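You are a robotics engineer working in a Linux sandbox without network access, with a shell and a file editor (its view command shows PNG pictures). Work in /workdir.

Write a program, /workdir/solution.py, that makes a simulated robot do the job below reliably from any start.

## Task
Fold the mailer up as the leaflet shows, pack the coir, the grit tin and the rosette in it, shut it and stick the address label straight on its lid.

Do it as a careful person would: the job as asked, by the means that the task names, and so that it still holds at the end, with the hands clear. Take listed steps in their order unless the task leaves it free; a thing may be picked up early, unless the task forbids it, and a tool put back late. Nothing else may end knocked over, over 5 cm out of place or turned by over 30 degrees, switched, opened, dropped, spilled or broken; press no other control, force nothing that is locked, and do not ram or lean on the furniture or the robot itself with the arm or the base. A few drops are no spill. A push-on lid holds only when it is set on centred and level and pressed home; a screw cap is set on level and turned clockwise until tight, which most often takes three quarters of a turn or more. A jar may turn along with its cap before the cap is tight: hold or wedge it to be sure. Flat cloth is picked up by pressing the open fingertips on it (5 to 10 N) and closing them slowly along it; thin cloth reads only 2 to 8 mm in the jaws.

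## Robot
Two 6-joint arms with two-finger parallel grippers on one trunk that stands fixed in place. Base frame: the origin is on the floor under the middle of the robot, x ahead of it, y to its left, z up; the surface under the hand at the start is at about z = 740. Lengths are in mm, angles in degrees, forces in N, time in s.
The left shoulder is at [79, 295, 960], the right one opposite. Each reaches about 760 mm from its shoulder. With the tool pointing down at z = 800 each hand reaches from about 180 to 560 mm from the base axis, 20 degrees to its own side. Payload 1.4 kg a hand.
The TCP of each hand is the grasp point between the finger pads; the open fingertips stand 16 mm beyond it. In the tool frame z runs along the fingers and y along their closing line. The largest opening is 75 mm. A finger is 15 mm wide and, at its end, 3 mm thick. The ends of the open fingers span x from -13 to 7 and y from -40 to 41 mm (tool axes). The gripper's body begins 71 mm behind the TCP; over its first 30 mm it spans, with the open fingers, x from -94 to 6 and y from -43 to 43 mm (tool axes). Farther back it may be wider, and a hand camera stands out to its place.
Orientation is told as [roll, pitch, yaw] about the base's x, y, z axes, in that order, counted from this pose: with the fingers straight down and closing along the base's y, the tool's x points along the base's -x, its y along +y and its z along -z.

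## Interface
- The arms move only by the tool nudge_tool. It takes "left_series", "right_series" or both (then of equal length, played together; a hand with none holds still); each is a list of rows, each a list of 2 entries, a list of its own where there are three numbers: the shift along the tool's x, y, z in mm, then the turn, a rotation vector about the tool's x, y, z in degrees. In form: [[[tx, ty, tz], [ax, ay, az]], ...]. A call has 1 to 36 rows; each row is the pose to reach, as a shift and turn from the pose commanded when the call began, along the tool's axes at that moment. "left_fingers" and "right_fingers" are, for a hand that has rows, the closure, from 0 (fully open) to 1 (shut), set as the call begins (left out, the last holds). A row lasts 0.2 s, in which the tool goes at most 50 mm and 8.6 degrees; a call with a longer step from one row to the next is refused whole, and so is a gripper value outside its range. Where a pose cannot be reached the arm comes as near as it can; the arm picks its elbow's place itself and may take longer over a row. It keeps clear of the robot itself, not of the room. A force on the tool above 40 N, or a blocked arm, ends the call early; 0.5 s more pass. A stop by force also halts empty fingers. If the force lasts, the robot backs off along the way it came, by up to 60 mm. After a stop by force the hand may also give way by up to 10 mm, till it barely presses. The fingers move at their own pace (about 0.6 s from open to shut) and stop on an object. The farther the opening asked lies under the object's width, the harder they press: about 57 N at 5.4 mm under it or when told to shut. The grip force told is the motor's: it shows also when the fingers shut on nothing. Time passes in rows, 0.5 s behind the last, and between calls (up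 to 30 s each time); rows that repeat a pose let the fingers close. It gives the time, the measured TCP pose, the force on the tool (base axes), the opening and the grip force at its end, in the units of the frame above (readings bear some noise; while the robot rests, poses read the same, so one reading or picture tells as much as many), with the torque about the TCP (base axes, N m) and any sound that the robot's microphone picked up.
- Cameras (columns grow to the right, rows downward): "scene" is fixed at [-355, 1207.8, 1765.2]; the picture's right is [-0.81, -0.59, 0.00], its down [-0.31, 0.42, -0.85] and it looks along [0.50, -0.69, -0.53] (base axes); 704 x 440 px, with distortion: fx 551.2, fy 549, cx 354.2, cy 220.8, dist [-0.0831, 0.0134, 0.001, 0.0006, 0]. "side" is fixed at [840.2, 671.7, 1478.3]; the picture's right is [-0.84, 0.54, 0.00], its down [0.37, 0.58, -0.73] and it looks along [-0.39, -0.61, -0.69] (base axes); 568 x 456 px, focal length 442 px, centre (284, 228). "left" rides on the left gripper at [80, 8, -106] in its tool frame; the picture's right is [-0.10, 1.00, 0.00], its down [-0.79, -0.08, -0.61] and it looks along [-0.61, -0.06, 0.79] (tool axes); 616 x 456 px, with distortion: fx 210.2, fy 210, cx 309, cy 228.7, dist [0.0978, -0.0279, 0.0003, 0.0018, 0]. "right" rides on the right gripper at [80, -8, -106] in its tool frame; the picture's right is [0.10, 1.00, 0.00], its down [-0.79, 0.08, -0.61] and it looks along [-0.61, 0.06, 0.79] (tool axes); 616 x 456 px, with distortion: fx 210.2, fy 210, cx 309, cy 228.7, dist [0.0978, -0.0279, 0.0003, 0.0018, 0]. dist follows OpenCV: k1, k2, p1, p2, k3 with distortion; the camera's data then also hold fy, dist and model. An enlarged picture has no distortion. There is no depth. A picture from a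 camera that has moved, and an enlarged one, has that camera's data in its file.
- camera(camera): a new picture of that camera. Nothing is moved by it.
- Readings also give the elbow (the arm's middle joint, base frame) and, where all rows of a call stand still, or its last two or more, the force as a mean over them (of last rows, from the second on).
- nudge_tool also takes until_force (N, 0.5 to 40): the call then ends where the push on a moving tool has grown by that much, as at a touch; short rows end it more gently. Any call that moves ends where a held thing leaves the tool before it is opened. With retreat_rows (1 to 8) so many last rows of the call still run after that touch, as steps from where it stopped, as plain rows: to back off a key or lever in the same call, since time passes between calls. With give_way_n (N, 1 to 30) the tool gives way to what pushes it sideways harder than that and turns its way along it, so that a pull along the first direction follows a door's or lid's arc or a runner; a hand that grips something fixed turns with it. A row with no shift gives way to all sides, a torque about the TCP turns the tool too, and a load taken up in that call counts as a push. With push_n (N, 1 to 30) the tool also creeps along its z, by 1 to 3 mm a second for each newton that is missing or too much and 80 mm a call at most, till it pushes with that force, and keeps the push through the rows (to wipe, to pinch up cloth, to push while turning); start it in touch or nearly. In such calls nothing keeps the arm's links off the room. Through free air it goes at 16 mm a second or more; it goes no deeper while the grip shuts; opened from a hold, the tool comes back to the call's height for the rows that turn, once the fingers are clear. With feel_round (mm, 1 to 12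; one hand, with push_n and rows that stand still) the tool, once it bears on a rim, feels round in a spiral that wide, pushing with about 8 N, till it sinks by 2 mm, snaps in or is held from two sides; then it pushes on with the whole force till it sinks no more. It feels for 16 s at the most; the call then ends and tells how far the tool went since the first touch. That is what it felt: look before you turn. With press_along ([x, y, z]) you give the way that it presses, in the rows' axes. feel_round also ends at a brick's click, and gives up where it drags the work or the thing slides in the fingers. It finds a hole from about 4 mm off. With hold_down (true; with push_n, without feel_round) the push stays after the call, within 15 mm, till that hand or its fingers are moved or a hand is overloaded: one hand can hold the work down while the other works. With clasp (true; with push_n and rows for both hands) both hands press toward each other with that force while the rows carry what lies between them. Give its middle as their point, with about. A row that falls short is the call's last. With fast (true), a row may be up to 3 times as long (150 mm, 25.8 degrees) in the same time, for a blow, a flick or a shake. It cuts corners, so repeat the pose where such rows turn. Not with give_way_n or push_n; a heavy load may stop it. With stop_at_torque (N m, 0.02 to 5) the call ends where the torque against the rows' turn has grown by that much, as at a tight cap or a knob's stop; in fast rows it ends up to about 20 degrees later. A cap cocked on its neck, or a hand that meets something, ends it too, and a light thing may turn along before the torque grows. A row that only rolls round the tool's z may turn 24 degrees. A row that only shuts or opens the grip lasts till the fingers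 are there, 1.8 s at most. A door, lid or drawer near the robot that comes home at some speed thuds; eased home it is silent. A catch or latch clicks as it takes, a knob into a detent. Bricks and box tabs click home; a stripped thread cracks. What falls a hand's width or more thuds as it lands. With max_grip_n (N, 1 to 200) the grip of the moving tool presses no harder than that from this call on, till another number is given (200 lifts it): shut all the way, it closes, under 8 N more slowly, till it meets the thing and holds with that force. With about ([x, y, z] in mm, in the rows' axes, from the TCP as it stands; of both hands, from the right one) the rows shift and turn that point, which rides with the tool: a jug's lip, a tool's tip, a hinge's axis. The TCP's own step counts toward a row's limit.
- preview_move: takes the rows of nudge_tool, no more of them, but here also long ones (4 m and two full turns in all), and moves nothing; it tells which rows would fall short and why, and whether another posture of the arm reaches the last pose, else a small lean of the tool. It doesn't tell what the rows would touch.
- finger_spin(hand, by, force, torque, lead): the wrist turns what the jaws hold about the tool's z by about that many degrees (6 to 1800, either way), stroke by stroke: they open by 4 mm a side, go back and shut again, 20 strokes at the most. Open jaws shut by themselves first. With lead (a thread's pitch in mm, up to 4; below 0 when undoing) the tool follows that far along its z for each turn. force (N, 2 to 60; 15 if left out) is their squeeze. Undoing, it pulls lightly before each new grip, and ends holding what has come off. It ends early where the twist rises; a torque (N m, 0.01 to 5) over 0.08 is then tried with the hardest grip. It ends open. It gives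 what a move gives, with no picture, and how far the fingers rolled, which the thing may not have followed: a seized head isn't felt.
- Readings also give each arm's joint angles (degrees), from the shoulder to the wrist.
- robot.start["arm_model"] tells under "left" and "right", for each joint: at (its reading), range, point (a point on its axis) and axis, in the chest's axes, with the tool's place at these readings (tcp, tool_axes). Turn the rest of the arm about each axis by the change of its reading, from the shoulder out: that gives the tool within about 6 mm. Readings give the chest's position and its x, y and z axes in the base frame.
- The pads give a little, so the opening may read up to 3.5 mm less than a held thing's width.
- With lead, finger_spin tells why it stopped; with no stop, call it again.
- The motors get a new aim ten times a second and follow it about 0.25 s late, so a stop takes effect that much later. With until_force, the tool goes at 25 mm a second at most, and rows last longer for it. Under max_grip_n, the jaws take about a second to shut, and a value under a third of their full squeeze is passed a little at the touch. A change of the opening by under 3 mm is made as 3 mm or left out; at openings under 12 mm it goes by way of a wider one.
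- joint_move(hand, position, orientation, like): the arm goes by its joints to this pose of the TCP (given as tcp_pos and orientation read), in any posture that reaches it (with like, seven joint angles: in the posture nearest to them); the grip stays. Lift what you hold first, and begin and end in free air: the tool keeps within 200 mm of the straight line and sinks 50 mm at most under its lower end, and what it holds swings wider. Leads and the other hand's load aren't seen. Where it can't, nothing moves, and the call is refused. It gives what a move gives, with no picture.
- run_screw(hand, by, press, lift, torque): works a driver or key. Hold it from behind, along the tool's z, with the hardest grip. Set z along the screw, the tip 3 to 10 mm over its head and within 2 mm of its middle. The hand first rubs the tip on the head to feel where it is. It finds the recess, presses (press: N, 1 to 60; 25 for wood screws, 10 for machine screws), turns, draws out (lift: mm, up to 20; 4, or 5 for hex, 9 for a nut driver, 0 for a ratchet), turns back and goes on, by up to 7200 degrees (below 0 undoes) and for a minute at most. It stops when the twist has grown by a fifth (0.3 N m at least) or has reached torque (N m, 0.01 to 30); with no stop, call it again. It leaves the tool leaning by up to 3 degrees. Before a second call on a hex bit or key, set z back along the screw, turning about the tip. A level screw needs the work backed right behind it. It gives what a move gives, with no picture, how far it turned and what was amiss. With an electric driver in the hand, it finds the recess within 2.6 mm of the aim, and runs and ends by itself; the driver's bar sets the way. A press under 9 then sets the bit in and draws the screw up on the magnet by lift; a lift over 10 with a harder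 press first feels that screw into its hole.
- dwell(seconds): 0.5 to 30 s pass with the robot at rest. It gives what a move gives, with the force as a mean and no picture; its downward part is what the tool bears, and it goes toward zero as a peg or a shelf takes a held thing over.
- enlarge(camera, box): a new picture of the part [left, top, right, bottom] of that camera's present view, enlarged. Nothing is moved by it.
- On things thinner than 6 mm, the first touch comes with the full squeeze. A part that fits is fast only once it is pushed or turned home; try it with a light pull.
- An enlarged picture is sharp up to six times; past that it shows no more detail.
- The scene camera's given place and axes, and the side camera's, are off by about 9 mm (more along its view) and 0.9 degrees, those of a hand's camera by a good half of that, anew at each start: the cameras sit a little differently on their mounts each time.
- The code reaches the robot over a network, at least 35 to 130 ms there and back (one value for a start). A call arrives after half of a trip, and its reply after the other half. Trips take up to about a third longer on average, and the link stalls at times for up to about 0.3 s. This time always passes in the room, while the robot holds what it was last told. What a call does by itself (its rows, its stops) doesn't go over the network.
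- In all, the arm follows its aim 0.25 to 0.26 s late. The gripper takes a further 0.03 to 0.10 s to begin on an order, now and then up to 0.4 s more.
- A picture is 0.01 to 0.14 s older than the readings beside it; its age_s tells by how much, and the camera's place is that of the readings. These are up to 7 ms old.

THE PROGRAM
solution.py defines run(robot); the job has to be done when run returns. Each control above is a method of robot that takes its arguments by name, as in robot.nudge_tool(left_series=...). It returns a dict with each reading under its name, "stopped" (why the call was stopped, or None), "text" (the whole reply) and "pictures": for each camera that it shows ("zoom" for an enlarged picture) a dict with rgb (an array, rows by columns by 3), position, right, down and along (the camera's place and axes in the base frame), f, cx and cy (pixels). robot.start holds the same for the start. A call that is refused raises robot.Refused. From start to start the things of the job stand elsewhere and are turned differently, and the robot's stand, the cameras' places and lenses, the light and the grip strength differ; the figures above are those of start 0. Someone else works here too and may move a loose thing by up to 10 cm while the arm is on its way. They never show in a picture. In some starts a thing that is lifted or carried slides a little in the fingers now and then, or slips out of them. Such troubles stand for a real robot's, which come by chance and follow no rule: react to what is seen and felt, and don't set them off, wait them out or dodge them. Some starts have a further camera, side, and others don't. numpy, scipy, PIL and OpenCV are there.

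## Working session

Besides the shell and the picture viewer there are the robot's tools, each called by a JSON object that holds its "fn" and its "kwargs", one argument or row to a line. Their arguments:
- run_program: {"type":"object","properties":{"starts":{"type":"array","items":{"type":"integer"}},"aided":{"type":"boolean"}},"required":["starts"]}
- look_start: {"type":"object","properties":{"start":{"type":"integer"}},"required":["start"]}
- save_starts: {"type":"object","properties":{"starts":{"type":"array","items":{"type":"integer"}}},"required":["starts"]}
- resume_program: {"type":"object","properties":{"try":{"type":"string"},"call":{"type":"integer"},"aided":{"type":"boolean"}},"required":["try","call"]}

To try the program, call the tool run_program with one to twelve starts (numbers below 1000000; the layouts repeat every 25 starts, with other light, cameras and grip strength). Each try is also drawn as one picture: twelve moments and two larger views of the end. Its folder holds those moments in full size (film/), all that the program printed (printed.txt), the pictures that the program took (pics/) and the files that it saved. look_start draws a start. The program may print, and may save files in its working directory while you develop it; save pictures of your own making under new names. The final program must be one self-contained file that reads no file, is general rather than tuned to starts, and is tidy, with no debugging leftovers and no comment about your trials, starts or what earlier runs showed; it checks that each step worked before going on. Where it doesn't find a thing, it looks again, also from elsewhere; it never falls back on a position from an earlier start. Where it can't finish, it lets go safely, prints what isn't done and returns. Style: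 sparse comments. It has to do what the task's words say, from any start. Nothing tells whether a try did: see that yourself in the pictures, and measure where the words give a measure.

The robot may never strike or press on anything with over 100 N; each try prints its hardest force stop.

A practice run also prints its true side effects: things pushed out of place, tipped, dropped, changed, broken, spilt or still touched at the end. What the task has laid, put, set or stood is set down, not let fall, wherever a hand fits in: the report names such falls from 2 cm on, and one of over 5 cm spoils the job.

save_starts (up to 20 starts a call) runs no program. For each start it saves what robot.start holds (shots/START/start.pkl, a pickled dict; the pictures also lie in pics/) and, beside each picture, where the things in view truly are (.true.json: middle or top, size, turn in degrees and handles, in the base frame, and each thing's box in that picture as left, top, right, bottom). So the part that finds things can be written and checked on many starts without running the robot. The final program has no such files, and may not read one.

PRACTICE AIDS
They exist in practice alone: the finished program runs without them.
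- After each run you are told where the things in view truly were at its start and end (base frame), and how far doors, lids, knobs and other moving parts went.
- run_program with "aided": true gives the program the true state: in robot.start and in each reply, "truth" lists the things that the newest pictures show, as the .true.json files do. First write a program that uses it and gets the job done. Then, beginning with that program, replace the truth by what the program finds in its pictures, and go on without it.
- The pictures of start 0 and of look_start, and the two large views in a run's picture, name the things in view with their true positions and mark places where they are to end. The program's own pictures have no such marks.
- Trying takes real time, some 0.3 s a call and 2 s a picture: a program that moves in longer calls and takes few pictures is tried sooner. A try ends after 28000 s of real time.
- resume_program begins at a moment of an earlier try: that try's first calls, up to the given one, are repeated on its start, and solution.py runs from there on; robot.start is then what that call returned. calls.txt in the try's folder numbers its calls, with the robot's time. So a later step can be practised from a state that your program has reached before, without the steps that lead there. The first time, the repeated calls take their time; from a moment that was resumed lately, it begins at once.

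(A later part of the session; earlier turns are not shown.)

View /workdir/v/scenes0.png

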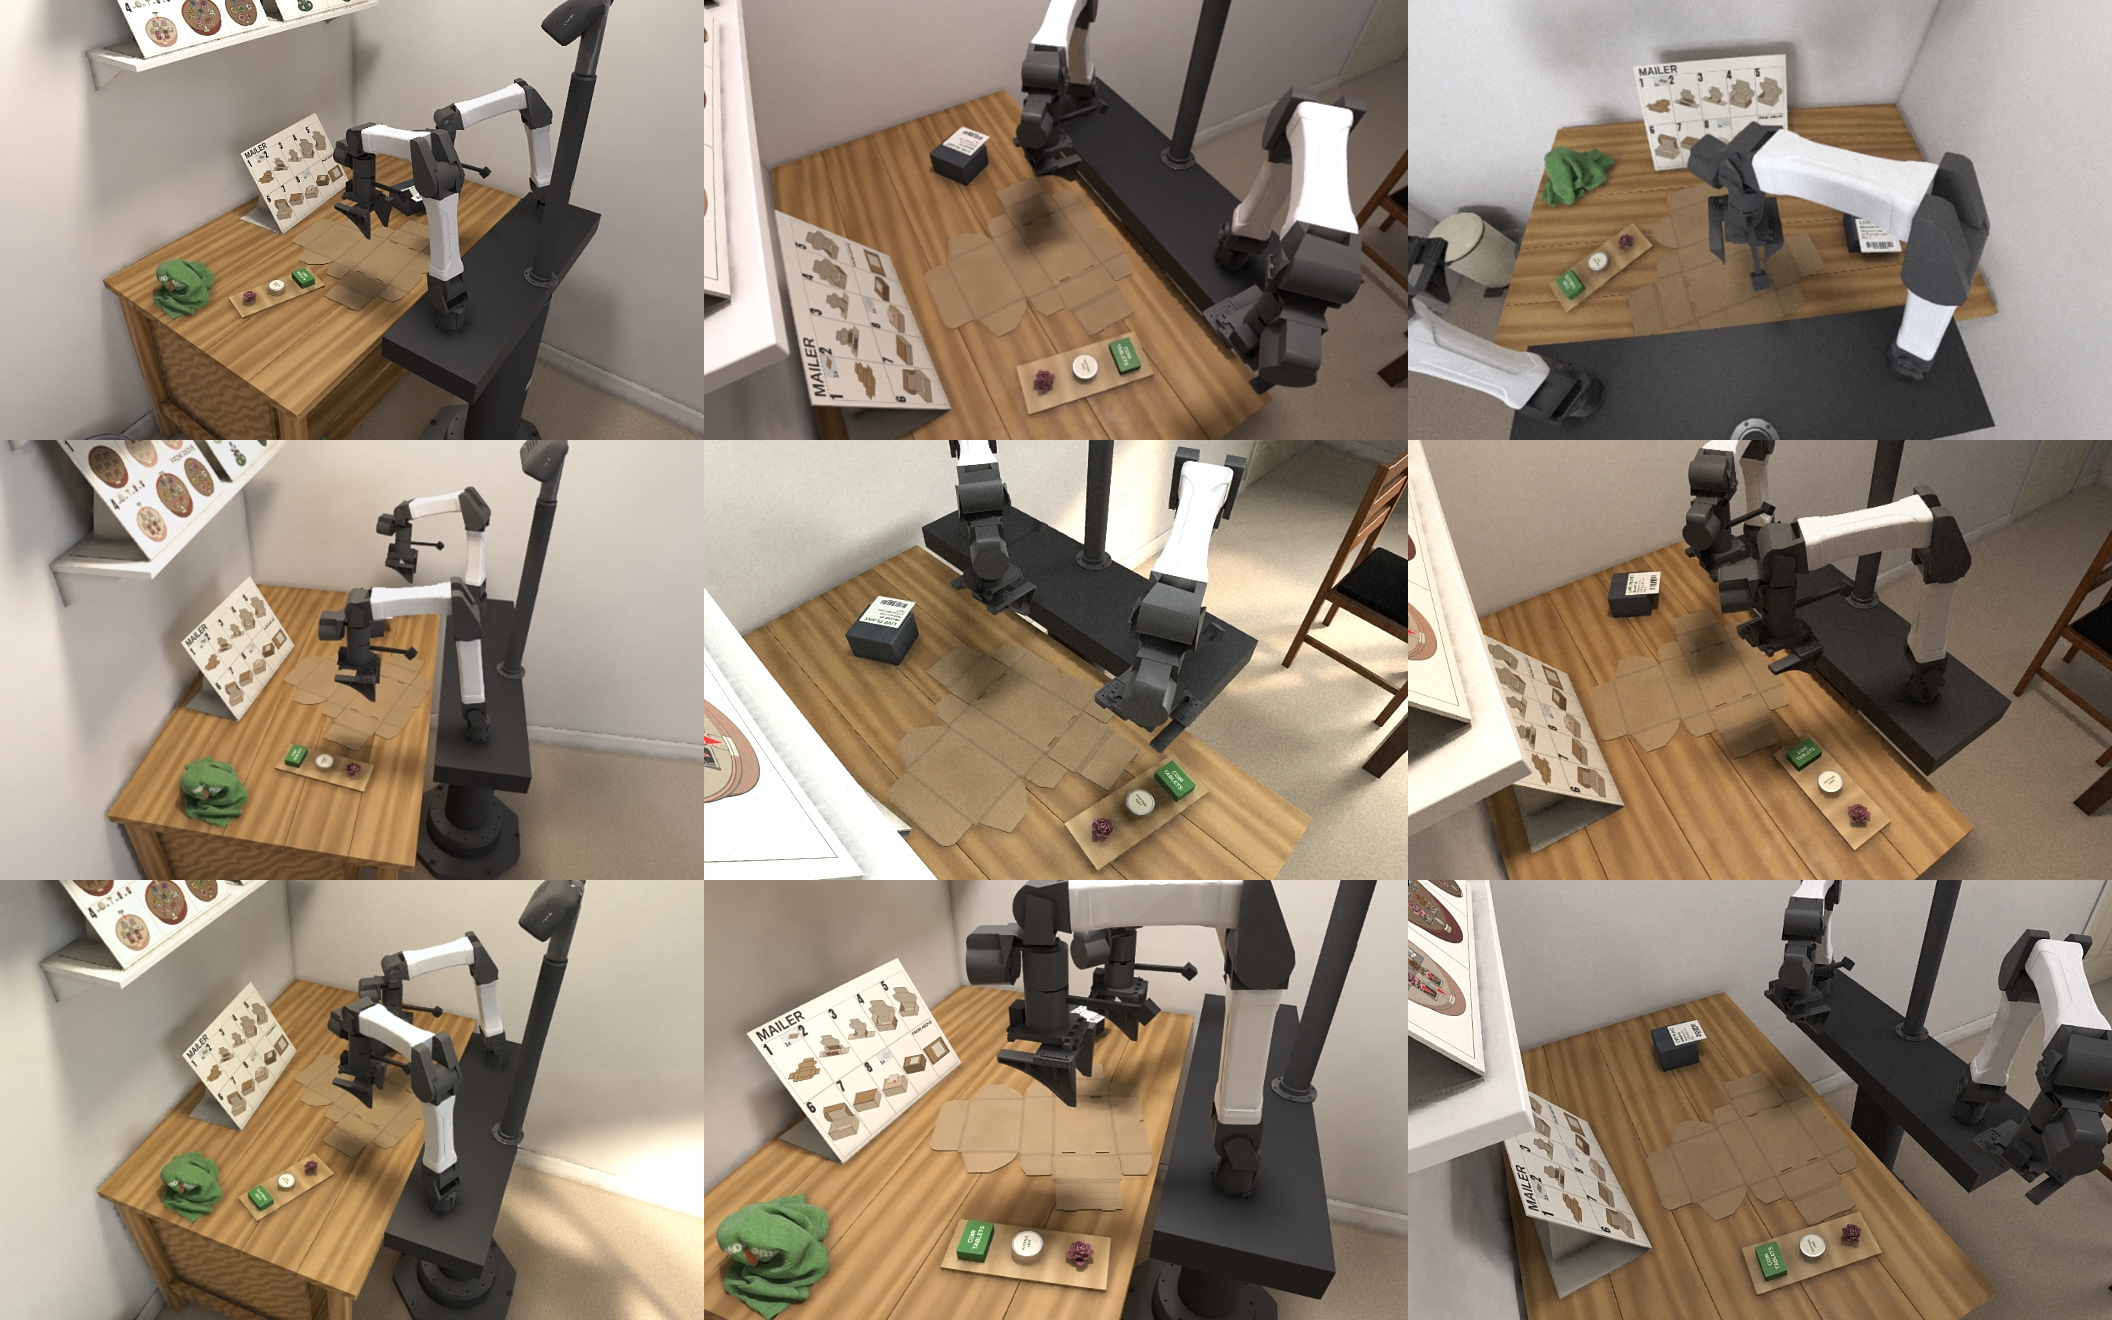

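```bash
cd /workdir; cat > solution.py <<'E'
import numpy as np
from PIL import Image
def run(robot):
    def z(cam,box,n):
        r=robot.enlarge(camera=cam,box=box)
        p=r['pictures']['zoom']
        print(n,p['rgb'].shape,{k:v for k,v in p.items() if k!='rgb'})
        Image.fromarray(p['rgb']).save(n+'.png')
    z('scene',[225,105,355,235],'z_leaf')
    z('scene',[235,120,295,180],'z_leaf1')
    z('scene',[280,110,340,170],'z_leaf2')
    z('scene',[255,165,315,225],'z_leaf3')
    z('scene',[295,145,355,205],'z_leaf4')
    z('side',[150,120,260,200],'z_label')
    z('side',[170,150,410,340],'z_mailer')
    z('side',[260,290,390,450],'z_goods')
    z('scene',[370,170,450,230],'z_label2')
    print(robot.start.keys())
    print([m for m in dir(robot)])
E
```

```text
(no output)
```

{"fn": "run_program", "kwargs": {
  "starts": [0],
  "aided": true
}}

```text
start 0: the program ran to its end; ended at 2 s after 9 calls; force stops 0; side effects: none; picture: runs/003_start0/film.png
truly, at the start (base frame, mm): mailer middle [409.0, 52.0, 741.0], turned -87.0 degrees; coir middle [541.0, 293.0, 760.0], turned 160.0 degrees; mailer inside top [413.0, 53.0, 743.0], turned -87.0 degrees; grit tin middle [570.0, 373.0, 760.0], turned 160.0 degrees; rosette middle [600.0, 451.0, 766.0], turned 160.0 degrees; address label middle [496.0, -267.0, 815.0], turned -108.0 degrees; mailer right front ear middle [320.0, -82.0, 741.0], turned to -0.0 degrees (shut 90.0, open 0.0); mailer front wall middle [311.0, 47.0, 741.0], turned to 0.0 degrees (shut 90.0, open 0.0); mailer left front ear middle [305.0, 175.0, 741.0], turned to -0.0 degrees (shut 90.0, open 0.0); mailer left wall top middle [400.0, 228.0, 741.0], turned to 0.0 degrees (shut 90.0, open 0.0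); mailer left inner wall middle [398.0, 265.0, 741.0], turned to 0.0 degrees (shut 90.0, open 0.0); mailer left outer wall middle [402.0, 190.0, 741.0], turned to 0.0 degrees (shut 90.0, open 0.0); mailer right outer wall middle [417.0, -85.0, 741.0], turned to 0.0 degrees (shut 90.0, open 0.0); mailer right wall top middle [419.0, -123.0, 741.0], turned to 0.0 degrees (shut 90.0, open 0.0); mailer right inner wall middle [421.0, -160.0, 741.0], turned to 0.0 degrees (shut 90.0, open 0.0); mailer left back ear middle [499.0, 186.0, 741.0], turned to 0.0 degrees (shut 90.0, open 0.0)
truly, at the end (base frame, mm): mailer middle [409.0, 52.0, 741.0], turned -87.0 degrees; coir middle [541.0, 293.0, 760.0], turned 160.0 degrees; mailer inside top [413.0, 53.0, 743.0], turned -87.0 degrees; grit tin middle [570.0, 373.0, 760.0], turned 160.0 degrees; rosette middle [600.0, 451.0, 766.0], turned 160.0 degrees; address label middle [496.0, -267.0, 815.0], turned -108.0 degrees; mailer right front ear middle [320.0, -82.0, 741.0], turned to -0.0 degrees (shut 90.0, open 0.0); mailer front wall middle [311.0, 47.0, 741.0], turned to 0.0 degrees (shut 90.0, open 0.0); mailer left front ear middle [305.0, 175.0, 741.0], turned to -0.0 degrees (shut 90.0, open 0.0); mailer left wall top middle [400.0, 228.0, 741.0], turned to 0.0 degrees (shut 90.0, open 0.0); mailer left inner wall middle [398.0, 265.0, 741.0], turned to 0.0 degrees (shut 90.0, open 0.0); mailer left outer wall middle [402.0, 190.0, 741.0], turned to 0.0 degrees (shut 90.0, open 0.0); mailer right outer wall middle [417.0, -85.0, 741.0], turned to 0.0 degrees (shut 90.0, open 0.0); mailer right wall top middle [419.0, -123.0, 741.0], turned to 0.0 degrees (shut 90.0, open 0.0); mailer right inner wall middle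 [421.0, -160.0, 741.0], turned to 0.0 degrees (shut 90.0, open 0.0); mailer left back ear middle [499.0, 186.0, 741.0], turned to 0.0 degrees (shut 90.0, open 0.0)
truly, parts that move: mailer right front ear turns from 90 (shut) to 0 (open) degrees: -0 at the start, -0 to -0 on the way, -0 at the end; mailer front wall turns from 90 (shut) to 0 (open) degrees: 0 at the start, 0 to 0 on the way, 0 at the end; mailer left front ear turns from 90 (shut) to 0 (open) degrees: -0 at the start, -0 to -0 on the way, -0 at the end; mailer left wall top turns from 90 (shut) to 0 (open) degrees: 0 at the start, 0 to 0 on the way, 0 at the end; mailer left inner wall turns from 90 (shut) to 0 (open) degrees: 0 at the start, 0 to 0 on the way, 0 at the end; mailer left outer wall turns from 90 (shut) to 0 (open) degrees: 0 at the start, 0 to 0 on the way, 0 at the end; mailer right outer wall turns from 90 (shut) to 0 (open) degrees: 0 at the start, 0 to 0 on the way, 0 at the end; mailer right wall top turns from 90 (shut) to 0 (open) degrees: 0 at the start, 0 to 0 on the way, 0 at the end
: array([ 0.5034, -0.6852, -0.5264]), 'f': 3997.4, 'cx': 673.8, 'cy': 811.6, 'age_s': 0.066}
z_leaf3 (442, 704, 3) {'position': array([-355. , 1207.8, 1765.2]), 'right': array([-0.8059, -0.5921,  0.    ]), 'down': array([-0.3117,  0.4242, -0.8503]), 'along': array([ 0.5034, -0.6852, -0.5264]), 'f': 4019.8, 'cx': 858.0, 'cy': 410.5, 'age_s': 0.105}
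z_leaf4 (442, 704, 3) {'position': array([-355. , 1207.8, 1765.2]), 'right': array([-0.8059, -0.5921,  0.    ]), 'down': array([-0.3117,  0.4242, -0.8503]), 'along': array([ 0.5034, -0.6852, -0.5264]), 'f': 4025.4, 'cx': 565.9, 'cy': 557.7, 'age_s': 0.078}
z_label (456, 568, 3) {'position': array([ 840.2,  671.7, 1478.3]), 'right': array([-0.8428,  0.5382,  0.    ]), 'down': array([ 0.3707,  0.5804, -0.7251]), 'along': array([-0.3902, -0.6111, -0.6887]), 'f': 2282.4, 'cx': 691.9, 'cy': 579.1, 'age_s': 0.104}
z_mailer (456, 568, 3) {'position': array([ 840.2,  671.7, 1478.3]), 'right': array([-0.8428,  0.5382,  0.    ]), 'down': array([ 0.3707,  0.5804, -0.7251]), 'along': array([-0.3902, -0.6111, -0.6887]), 'f': 1046.1, 'cx': 269.8, 'cy': 187.8, 'age_s': 0.096}
z_goods (456, 568, 3) {'position': array([ 840.2,  671.7, 1478.3]), 'right': array([-0.8428,  0.5382,  0.    ]), 'down': array([ 0.3707,  0.5804, -0.7251]), 'along': array([-0.3902, -0.6111, -0.6887]), 'f': 1259.8, 'cx': 167.1, 'cy': -176.7, 'age_s': 0.126}
z_label2 (442, 704, 3) {'position': array([-355. , 1207.8, 1765.2]), 'right': array([-0.8059, -0.5921,  0.    ]), 'down': array([-0.3117,  0.4242, -0.8503]), 'along': array([ 0.5034, -0.6852, -0.5264]), 'f': 4025.4, 'cx': -56.8, 'cy': 373.8, 'age_s': 0.103}
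dict_keys(['stopped', 'text', 'time_s', 'left_tcp_pos', 'left_orientation', 'left_wrist_force', 'left_moment', 'left_grip_width', 'left_grasp_force', 'left_joint angles', 'left_elbow', 'right_tcp_pos', 'right_orientation', 'right_wrist_force', 'right_moment', 'right_grip_width', 'right_grasp_force', 'right_joint angles', 'right_elbow', 'chest position', 'chest axes', 'truth', 'pictures', 'arm_model'])
['Refused', '__class__', '__delattr__', '__dict__', '__dir__', '__doc__', '__eq__', '__firstlineno__', '__format__', '__ge__', '__getattr__', '__getattribute__', '__getstate__', '__gt__', '__hash__', '__init__', '__init_subclass__', '__le__', '__lt__', '__module__', '__ne__', '__new__', '__reduce__', '__reduce_ex__', '__repr__', '__setattr__', '__sizeof__', '__static_attributes__', '__str__', '__subclasshook__', '__weakref__', '_answer', '_n', 'start']
```

```bash
cd /workdir; cat > solution.py <<'E'
import numpy as np
from PIL import Image
def run(robot):
    def z(cam,box,n):
        r=robot.enlarge(camera=cam,box=box)
        p=r['pictures']['zoom']
        Image.fromarray(p['rgb']).save(n+'.png')
    z('scene',[35,75,275,285],'z_leaf')
    z('scene',[50,140,160,220],'z_leaf1')
    z('scene',[130,90,240,170],'z_leaf2')
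    z('scene',[100,190,210,270],'z_leaf3')
    z('scene',[165,145,275,225],'z_leaf4')
    z('scene',[215,190,455,340],'z_mailer')
    z('scene',[225,330,415,420],'z_goods')
E
```

```text
(no output)
```

{"fn": "run_program", "kwargs": {
  "starts": [7],
  "aided": true
}}

```text
start 7: the program ran to its end; ended at 1 s after 7 calls; force stops 0; side effects: none; picture: runs/004_start7/film.png
truly, at the start (base frame, mm): mailer middle [361.0, 91.0, 741.0], turned -71.0 degrees; coir middle [435.0, 462.0, 760.0], turned -81.0 degrees; mailer inside top [365.0, 92.0, 743.0], turned -71.0 degrees; grit tin middle [351.0, 448.0, 760.0], turned -81.0 degrees; rosette middle [268.0, 436.0, 766.0], turned -81.0 degrees; address label middle [455.0, -295.0, 815.0], turned -108.0 degrees; mailer front wall middle [268.0, 59.0, 741.0], turned to 0.0 degrees (shut 90.0, open 0.0); mailer right front ear middle [310.0, -63.0, 741.0], turned to -0.0 degrees (shut 90.0, open 0.0); mailer right outer wall middle [405.0, -40.0, 741.0], turned to 0.0 degrees (shut 90.0, open 0.0); mailer right wall top middle [417.0, -76.0, 741.0], turned to 0.0 degrees (shut 90.0, open 0.0); mailer right inner wall middle [429.0, -111.0, 741.0], turned to 0.0 degrees (shut 90.0, open 0.0); mailer left front ear middle [228.0, 181.0, 741.0], turned to -0.0 degrees (shut 90.0, open 0.0); mailer left inner wall middle [293.0, 292.0, 741.0], turned to 0.0 degrees (shut 90.0, open 0.0); mailer left wall top middle [305.0, 257.0, 741.0], turned to 0.0 degrees (shut 90.0, open 0.0); mailer back wall middle [455.0, 122.0, 741.0], turned to -0.0 degrees (shut 90.0, open 0.0); mailer right back ear middle [494.0, 0.0, 741.0], turned to 0.0 degrees (shut 90.0, open 0.0)
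truly, at the end (base frame, mm): mailer middle [361.0, 91.0, 741.0], turned -71.0 degrees; coir middle [435.0, 462.0, 760.0], turned -81.0 degrees; mailer inside top [365.0, 92.0, 743.0], turned -71.0 degrees; grit tin middle [351.0, 448.0, 760.0], turned -81.0 degrees; rosette middle [268.0, 436.0, 766.0], turned -81.0 degrees; address label middle [455.0, -295.0, 815.0], turned -108.0 degrees; mailer front wall middle [268.0, 59.0, 741.0], turned to 0.0 degrees (shut 90.0, open 0.0); mailer right front ear middle [310.0, -63.0, 741.0], turned to -0.0 degrees (shut 90.0, open 0.0); mailer right outer wall middle [405.0, -40.0, 741.0], turned to 0.0 degrees (shut 90.0, open 0.0); mailer right wall top middle [417.0, -76.0, 741.0], turned to 0.0 degrees (shut 90.0, open 0.0); mailer right inner wall middle [429.0, -111.0, 741.0], turned to 0.0 degrees (shut 90.0, open 0.0); mailer left front ear middle [228.0, 181.0, 741.0], turned to -0.0 degrees (shut 90.0, open 0.0); mailer left inner wall middle [293.0, 292.0, 741.0], turned to 0.0 degrees (shut 90.0, open 0.0); mailer left wall top middle [305.0, 257.0, 741.0], turned to 0.0 degrees (shut 90.0, open 0.0); mailer back wall middle [455.0, 122.0, 741.0], turned to -0.0 degrees (shut 90.0, open 0.0); mailer right back ear middle [494.0, 0.0, 741.0], turned to 0.0 degrees (shut 90.0, open 0.0)
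truly, parts that move: mailer front wall turns from 90 (shut) to 0 (open) degrees: 0 at the start, 0 to 0 on the way, 0 at the end; mailer right front ear turns from 90 (shut) to 0 (open) degrees: -0 at the start, -0 to -0 on the way, -0 at the end; mailer right outer wall turns from 90 (shut) to 0 (open) degrees: 0 at the start, 0 to 0 on the way, 0 at the end; mailer right wall top turns from 90 (shut) to 0 (open) degrees: 0 at the start, 0 to 0 on the way, 0 at the end; mailer right inner wall turns from 90 (shut) to 0 (open) degrees: 0 at the start, 0 to 0 on the way, 0 at the end; mailer left front ear turns from 90 (shut) to 0 (open) degrees: -0 at the start, -0 to -0 on the way, -0 at the end; mailer left inner wall turns from 90 (shut) to 0 (open) degrees: 0 at the start, 0 to 0 on the way, 0 at the end; mailer left wall top turns from 90 (shut) to 0 (open) degrees: 0 at the start, 0 to 0 on the way, 0 at the end
```

```bash
cd /workdir; ls runs/004_start7 runs/004_start7/*; cat runs/004_start7/calls.txt; python3 -c "
from PIL import Image
d='runs/004_start7/'
W=Image.new('RGB',(704*2,442*2))
for j,n in enumerate(['z_leaf1','z_leaf2','z_leaf3','z_leaf4']): W.paste(Image.open(d+n+'.png'),((j%2)*704,(j//2)*442))
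W.save('v/a.png')
W=Image.new('RGB',(704*2,442*2))
for j,n in enumerate(['z_leaf','z_mailer','z_goods']): W.paste(Image.open(d+n+'.png'),((j%2)*704,(j//2)*442))
W.paste(Image.open('runs/003_start0/z_label.png'),(704,442))
W.save('v/b.png')
"
```

```text
runs/004_start7/calls.txt
runs/004_start7/film.png
runs/004_start7/printed.txt
runs/004_start7/solution.py
runs/004_start7/z_goods.png
runs/004_start7/z_leaf.png
runs/004_start7/z_leaf1.png
runs/004_start7/z_leaf2.png
runs/004_start7/z_leaf3.png
runs/004_start7/z_leaf4.png
runs/004_start7/z_mailer.png

runs/004_start7:
calls.txt
film
film.png
pics
printed.txt
solution.py
z_goods.png
z_leaf.png
z_leaf1.png
z_leaf2.png
z_leaf3.png
z_leaf4.png
z_mailer.png

runs/004_start7/film:
00_0s.png
01_0s.png
02_0s.png
03_0s.png
04_0s.png
05_0s.png
06_1s.png
07_1s.png
08_1s.png
09_1s.png
10_1s.png
11_1s.png

runs/004_start7/pics:
000_left.json
000_left.png
000_right.json
000_right.png
000_scene.json
000_scene.png
000_side.json
000_side.png
001_zoom.json
001_zoom.png
002_zoom.json
002_zoom.png
003_zoom.json
003_zoom.png
004_zoom.json
004_zoom.png
005_zoom.json
005_zoom.png
006_zoom.json
006_zoom.png
007_zoom.json
007_zoom.png
1 0.1 s enlarge
2 0.3 s enlarge
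3 0.5 s enlarge
4 0.7 s enlarge
5 0.9 s enlarge
6 1.1 s enlarge
7 1.3 s enlarge
```

View /workdir/v/a.png

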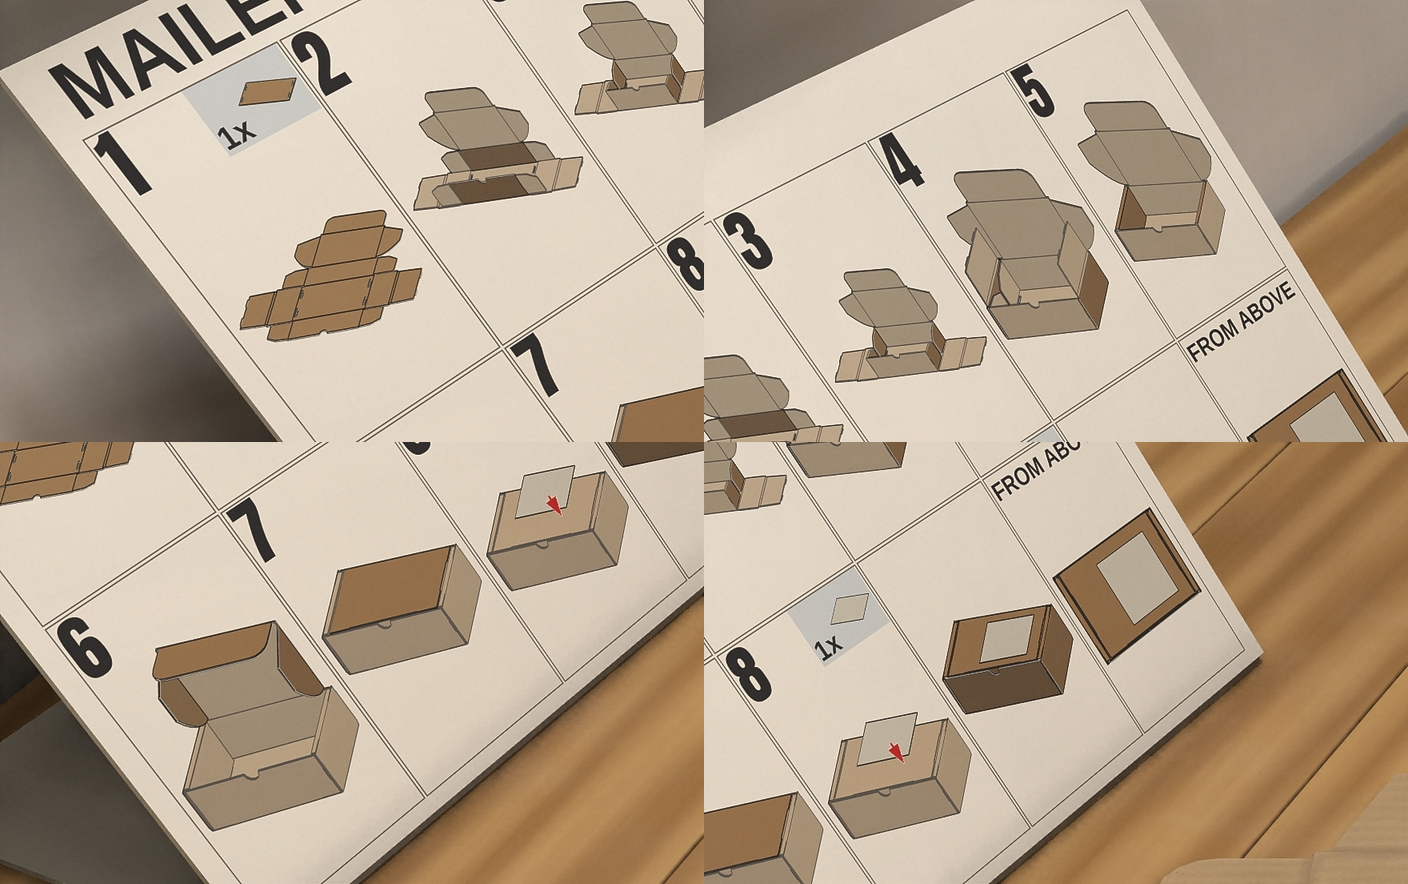

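View /workdir/v/b.png

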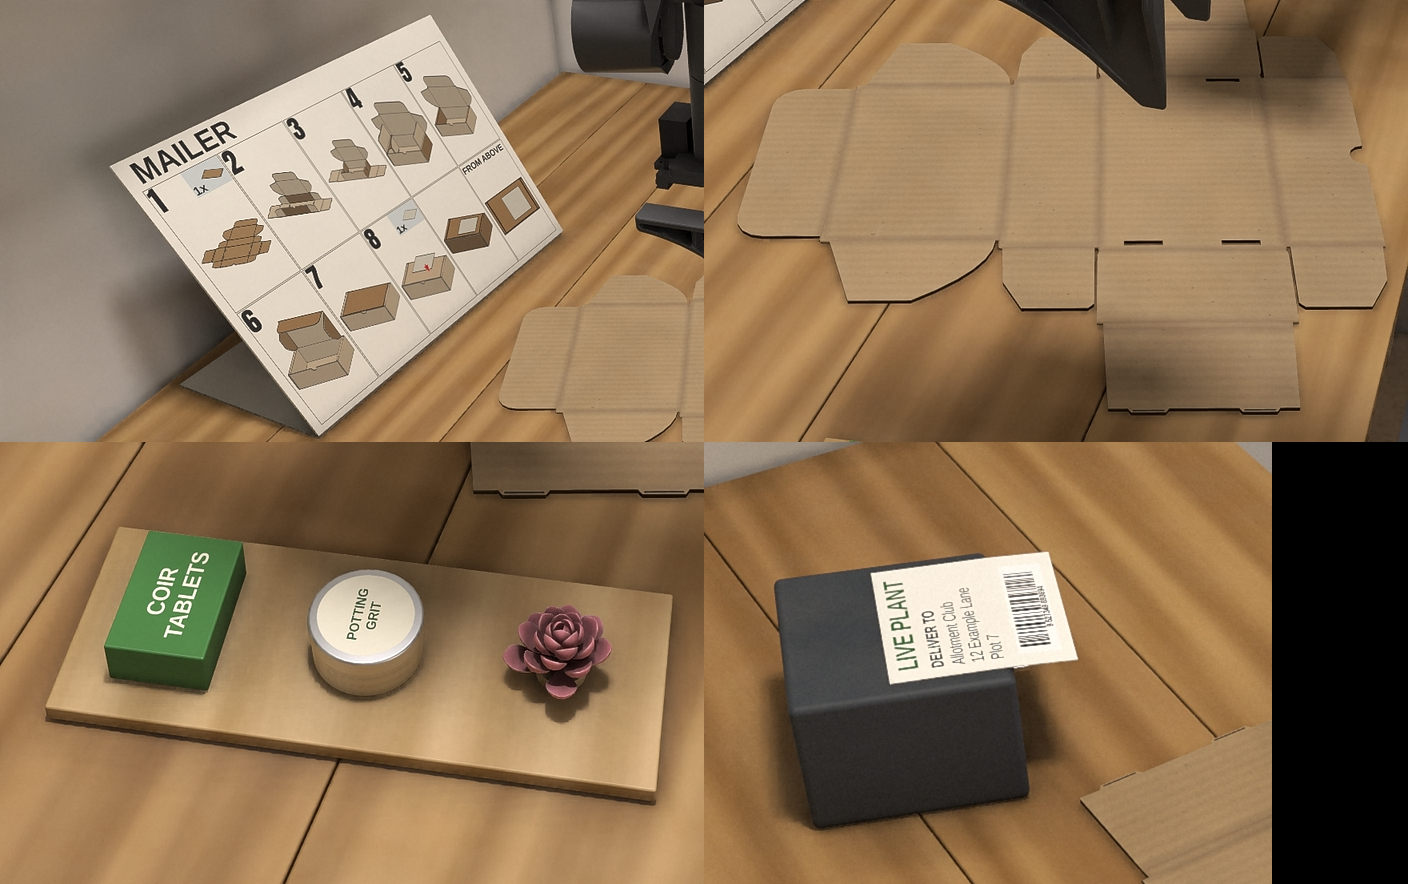

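```bash
cd /workdir; cat > solution.py <<'E'
import numpy as np, json, pickle, os
from PIL import Image
def run(robot):
    print(os.getcwd(), os.path.exists('/workdir/shots'))
    th={}
    pics={}
    def z(cam,box,n):
        r=robot.enlarge(camera=cam,box=box)
        p=r['pictures']['zoom']
        pics[n]=p
        for t in r['truth']['things'] if isinstance(r['truth'],dict) else r['truth']:
            th[t['name']]=t
        Image.fromarray(p['rgb']).save(n+'.png')
    print(type(robot.start['truth']))
    r=robot.joint_move(hand='right',position=[250,-500,1000],orientation=[0,0,0])
    print(r['text'])
    z('scene',[210,160,450,350],'z0')
    for i,(x,y) in enumerate([(210,210),(290,210),(210,270),(290,270),(340,270),(340,210),(290,160),(340,160)]):
        z('scene',[x,y,x+120,y+75],'z%d'%(i+1))
    for n,t in th.items(): print(t)
    pickle.dump(pics,open('pics.pkl','wb'))
E
```

```text
(no output)
```

{"fn": "run_program", "kwargs": {
  "starts": [1],
  "aided": true
}}

```text
start 1: the program ran to its end; ended at 4 s after 10 calls; force stops 0; side effects: none; picture: runs/005_start1/film.png
truly, at the start (base frame, mm): mailer middle [318.0, 11.0, 741.0], turned -90.0 degrees; coir middle [345.0, 336.0, 760.0], turned 78.0 degrees; mailer inside top [322.0, 11.0, 743.0], turned -90.0 degrees; grit tin middle [428.0, 317.0, 760.0], turned 78.0 degrees; rosette middle [509.0, 298.0, 766.0], turned 78.0 degrees; address label middle [383.0, -396.0, 815.0], turned -59.0 degrees; mailer front wall middle [219.0, 11.0, 741.0], turned to 0.0 degrees (shut 90.0, open 0.0); mailer right front ear middle [220.0, -118.0, 741.0], turned to -0.0 degrees (shut 90.0, open 0.0); mailer right outer wall middle [317.0, -127.0, 741.0], turned to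 0.0 degrees (shut 90.0, open 0.0); mailer right wall top middle [317.0, -165.0, 741.0], turned to 0.0 degrees (shut 90.0, open 0.0); mailer back wall middle [416.0, 10.0, 741.0], turned to -0.0 degrees (shut 90.0, open 0.0); mailer right back ear middle [414.0, -118.0, 741.0], turned to 0.0 degrees (shut 90.0, open 0.0); mailer right inner wall middle [317.0, -202.0, 741.0], turned to 0.0 degrees (shut 90.0, open 0.0); mailer left front ear middle [221.0, 140.0, 741.0], turned to -0.0 degrees (shut 90.0, open 0.0); mailer left outer wall middle [318.0, 149.0, 741.0], turned to 0.0 degrees (shut 90.0, open 0.0); mailer left wall top middle [318.0, 187.0, 741.0], turned to 0.0 degrees (shut 90.0, open 0.0)
truly, at the end (base frame, mm): mailer middle [318.0, 11.0, 741.0], turned -90.0 degrees; coir middle [345.0, 336.0, 760.0], turned 78.0 degrees; mailer inside top [322.0, 11.0, 743.0], turned -90.0 degrees; grit tin middle [428.0, 317.0, 760.0], turned 78.0 degrees; rosette middle [509.0, 298.0, 766.0], turned 78.0 degrees; address label middle [383.0, -396.0, 815.0], turned -59.0 degrees; label feeder middle [415.0, -377.0, 777.0], turned -59.0 degrees; goods board middle [428.0, 317.0, 744.0], turned 78.0 degrees; mailer left inner wall middle [318.0, 224.0, 741.0], turned to 0.0 degrees (shut 90.0, open 0.0); mailer right inner wall middle [317.0, -202.0, 741.0], turned to 0.0 degrees (shut 90.0, open 0.0); mailer left wall top middle [318.0, 187.0, 741.0], turned to 0.0 degrees (shut 90.0, open 0.0); mailer right wall top middle [317.0, -165.0, 741.0], turned to 0.0 degrees (shut 90.0, open 0.0); mailer left front ear middle [221.0, 140.0, 741.0], turned to -0.0 degrees (shut 90.0, open 0.0); mailer left outer wall middle [318.0, 149.0, 741.0], turned to 0.0 degrees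 (shut 90.0, open 0.0)
truly, parts that move: mailer front wall turns from 90 (shut) to 0 (open) degrees: 0 at the start, 0 to 0 on the way, 0 at the end; mailer right front ear turns from 90 (shut) to 0 (open) degrees: -0 at the start, -0 to -0 on the way, -0 at the end; mailer right outer wall turns from 90 (shut) to 0 (open) degrees: 0 at the start, 0 to 0 on the way, 0 at the end; mailer right wall top turns from 90 (shut) to 0 (open) degrees: 0 at the start, 0 to 0 on the way, 0 at the end; mailer back wall turns from 90 (shut) to 0 (open) degrees: -0 at the start, -0 to -0 on the way, -0 at the end; mailer right back ear turns from 90 (shut) to 0 (open) degrees: 0 at the start, 0 to 0 on the way, 0 at the end; mailer right inner wall turns from 90 (shut) to 0 (open) degrees: 0 at the start, 0 to 0 on the way, 0 at the end; mailer left front ear turns from 90 (shut) to 0 (open) degrees: -0 at the start, -0 to -0 on the way, -0 at the end
_width: 75.0
right_grasp_force: 0.2
right_joint angles: [-40.4, 7.9, 0.0, 91.6, 80.0, 90.6, -38.9]
right_elbow: [103.0, -336.9, 1221.0]
chest position: [-0.0, -0.1, 960.2]
chest axes: [[1.0, -0.0001, 0.0], [0.0001, 1.0, 0.0], [0.0, 0.0, 1.0]]
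{'name': 'mailer', 'centre': [318.0, 11.0, 741.0], 'size': [206.0, 128.0, 3.0], 'yaw': -90.0, 'tilt': 0, 'foot_top_z': [740.0, 743.0]}
{'name': 'coir', 'centre': [345.0, 336.0, 760.0], 'size': [64.0, 44.0, 22.0], 'yaw': 78.0, 'tilt': 0, 'foot_top_z': [749.0, 771.0]}
{'name': 'mailer inside', 'top': [322.0, 11.0, 743.0], 'size': [162.0, 101.0], 'yaw': -90.0}
{'name': 'grit tin', 'centre': [428.0, 317.0, 760.0], 'size': [51.0, 51.0, 23.0], 'yaw': 78.0, 'tilt': 0, 'foot_top_z': [749.0, 772.0]}
{'name': 'rosette', 'centre': [509.0, 298.0, 766.0], 'size': [43.0, 46.0, 33.0], 'yaw': 78.0, 'tilt': 0, 'foot_top_z': [749.0, 782.0]}
{'name': 'address label', 'centre': [383.0, -396.0, 815.0], 'size': [100.0, 92.0, 0.0], 'yaw': -59.0, 'tilt': 0, 'foot_top_z': [814.0, 816.0]}
{'name': 'label feeder', 'centre': [415.0, -377.0, 777.0], 'size': [120.0, 118.0, 75.0], 'yaw': -59.0, 'tilt': 0, 'foot_top_z': [740.0, 815.0]}
{'name': 'goods board', 'centre': [428.0, 317.0, 744.0], 'size': [100.0, 260.0, 9.0], 'yaw': 78.0, 'tilt': 0, 'foot_top_z': [740.0, 749.0]}
{'name': 'mailer left inner wall', 'centre': [318.0, 224.0, 741.0], 'handles': [[319.0, 250.0, 741.0]], 'moves': 'turns', 'axis': [1.0, 0.0, 0.0], 'pivot': [318.0, 190.0, 741.0], 'now': 0.0, 'shut_open': [90.0, 0.0]}
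{'name': 'mailer right inner wall', 'centre': [317.0, -202.0, 741.0], 'handles': [[317.0, -229.0, 741.0]], 'moves': 'turns', 'axis': [-1.0, 0.0, 0.0], 'pivot': [317.0, -168.0, 741.0], 'now': 0.0, 'shut_open': [90.0, 0.0]}
{'name': 'mailer left wall top', 'centre': [318.0, 187.0, 741.0], 'moves': 'turns', 'axis': [1.0, 0.0, 0.0], 'pivot': [318.0, 183.0, 741.0], 'now': 0.0, 'shut_open': [90.0, 0.0]}
{'name': 'mailer right wall top', 'centre': [317.0, -165.0, 741.0], 'moves': 'turns', 'axis': [-1.0, 0.0, 0.0], 'pivot': [317.0, -162.0, 741.0], 'now': 0.0, 'shut_open': [90.0, 0.0]}
{'name': 'mailer left front ear', 'centre': [221.0, 140.0, 741.0], 'handles': [[225.0, 163.0, 741.0]], 'moves': 'turns', 'axis': [1.0, 0.0, 0.0], 'pivot': [219.0, 111.0, 741.0], 'now': -0.0, 'shut_open': [90.0, 0.0]}
{'name': 'mailer left outer wall', 'centre': [318.0, 149.0, 741.0], 'moves': 'turns', 'axis': [1.0, 0.0, 0.0], 'pivot': [318.0, 114.0, 741.0], 'now': 0.0, 'shut_open': [90.0, 0.0]}
```

```bash
cd /workdir; head -3 runs/005_start1/printed.txt; cat > vis.py <<'E'
import numpy as np, cv2, pickle
from PIL import Image
def proj(p,X):
    X=np.asarray(X,float); d=X-np.asarray(p['position'])
    x=d@np.asarray(p['right']); y=d@np.asarray(p['down']); z=d@np.asarray(p['along'])
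    x=x/z; y=y/z
    if 'dist' in p:
        k1,k2,p1,p2,k3=p['dist']; r2=x*x+y*y; g=1+k1*r2+k2*r2*r2+k3*r2**3
        x,y=x*g+2*p1*x*y+p2*(r2+2*x*x), y*g+p1*(r2+2*y*y)+2*p2*x*y
    return np.stack([p['f']*x+p['cx'],p.get('fy',p['f'])*y+p['cy']],-1)
def rect(p,c,yaw,z,ur,vr,s):
    u=np.arange(ur[0],ur[1],1/s); v=np.arange(vr[1],vr[0],-1/s)
    U,V=np.meshgrid(u,v); a=np.radians(yaw)
    X=np.stack([c[0]+U*np.cos(a)-V*np.sin(a),c[1]+U*np.sin(a)+V*np.cos(a),U*0+z],-1)
    m=proj(p,X).astype(np.float32)
    return cv2.remap(p['rgb'],m[...,0],m[...,1],cv2.INTER_CUBIC)
E
python3 -c "
from vis import *
P=pickle.load(open('runs/005_start1/pics.pkl','rb'))
out=None
for n in ['z0','z1','z2','z3','z4','z5','z6','z7','z8']:
    im=rect(P[n],[318,11],-90,743,(-280,280),(-160,360),2.5)
    m=cv2.erode((im.sum(2)>0).astype(np.uint8),np.ones((7,7)))>0
    if out is None: out=im
    else: out[m]=im[m]
Image.fromarray(out).save('v/a.png')
"
```

```text
/workdir/runs/005_start1 True
<class 'list'>
time_s: 1.8
```

View /workdir/v/a.png

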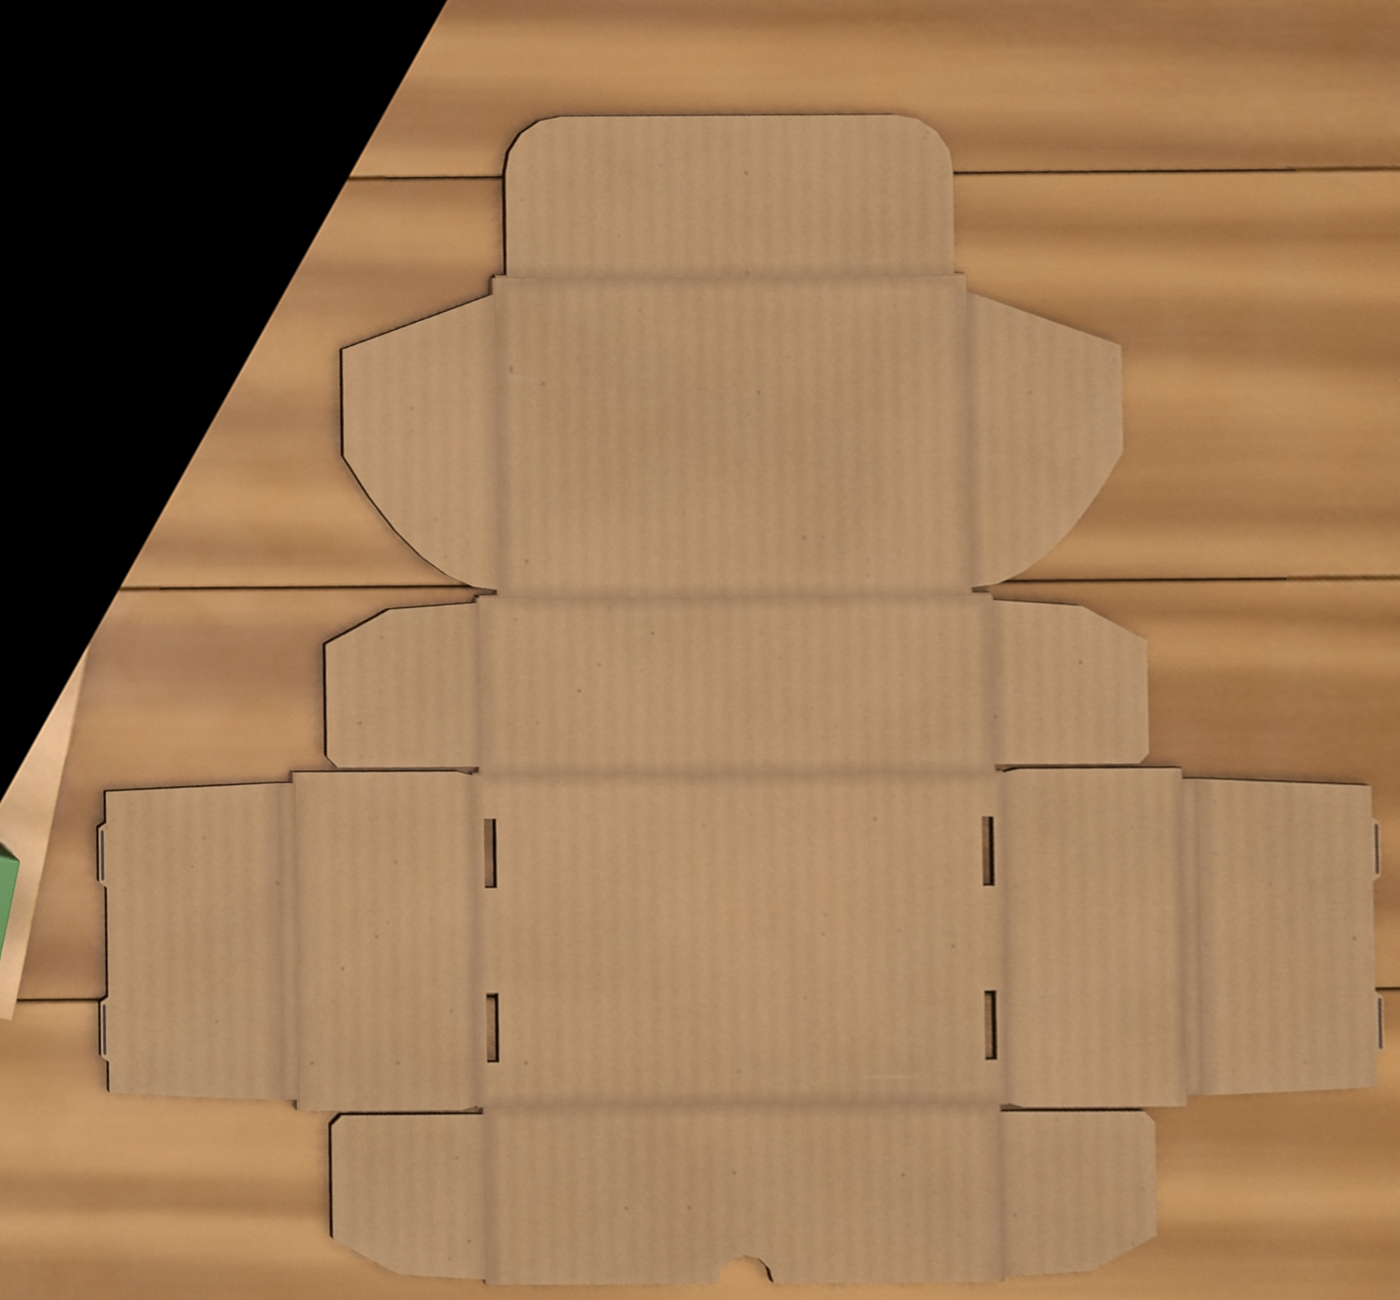

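```bash
cd /workdir; cat > lib0.py <<'E'
import numpy as np, json, pickle, os, sys
from PIL import Image
from scipy.spatial.transform import Rotation as Rot
R0=np.diag([-1.,1,-1])
def ori2R(o): return Rot.from_euler('xyz',o,degrees=True).as_matrix()@R0
def R2ori(R): return Rot.from_matrix(R@R0).as_euler('xyz',degrees=True)
def rv(v): return Rot.from_rotvec(np.radians(v)).as_matrix()
def logR(R): return np.degrees(Rot.from_matrix(R).as_rotvec())
np.set_printoptions(precision=1,suppress=True,linewidth=150)
E
cat > solution.py <<'E'
import sys; sys.path.insert(0,'/workdir')
from lib0 import *
from vis import proj
def run(robot):
    pics={}; th={}
    S=robot.start
    def note(r):
        for t in r.get('truth',[]): th[t['name']]=t
    def z(cam,X,w,n,r0):
        c=proj(S['pictures'][cam],X)
        r=robot.enlarge(camera=cam,box=[int(c[0]-w),int(c[1]-w*.7),int(c[0]+w),int(c[1]+w*.7)])
        p=r['pictures']['zoom']; p['tcp']=r0['left_tcp_pos']; p['ori']=r0['left_orientation']
        pics[n]=p; note(r)
        Image.fromarray(p['rgb']).save(n+'.png')
    r=robot.joint_move(hand='right',position=[250,-500,1000],orientation=[0,0,0])
    r=robot.joint_move(hand='left',position=[520,100,900],orientation=[0,0,0])
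    print(r['text']); note(r)
    r=robot.nudge_tool(left_series=[[[0,0,10],[0,0,0]]]*3)
    print(r['text'],r.keys(), r['pictures'].keys()); note(r)
    z('scene',np.array(r['left_tcp_pos'])+[30,0,70],110,'g0',r)
    z('side',np.array(r['left_tcp_pos'])+[30,0,70],90,'g1',r)
    r=robot.nudge_tool(left_series=[[[0,0,0],[0,0,0]]]*3,left_fingers=1)
    print(r['text']); note(r)
    z('scene',np.array(r['left_tcp_pos'])+[30,0,70],110,'g2',r)
    z('side',np.array(r['left_tcp_pos'])+[30,0,70],90,'g3',r)
    r=robot.camera(camera='left'); note(r)
    for n,t in th.items():
        if 'lid' in n or 'flap' in n or 'back' in n or 'tuck' in n: print(t)
    print(th.keys())
    pickle.dump(pics,open('pics.pkl','wb'))
E
```

```text
(no output)
```

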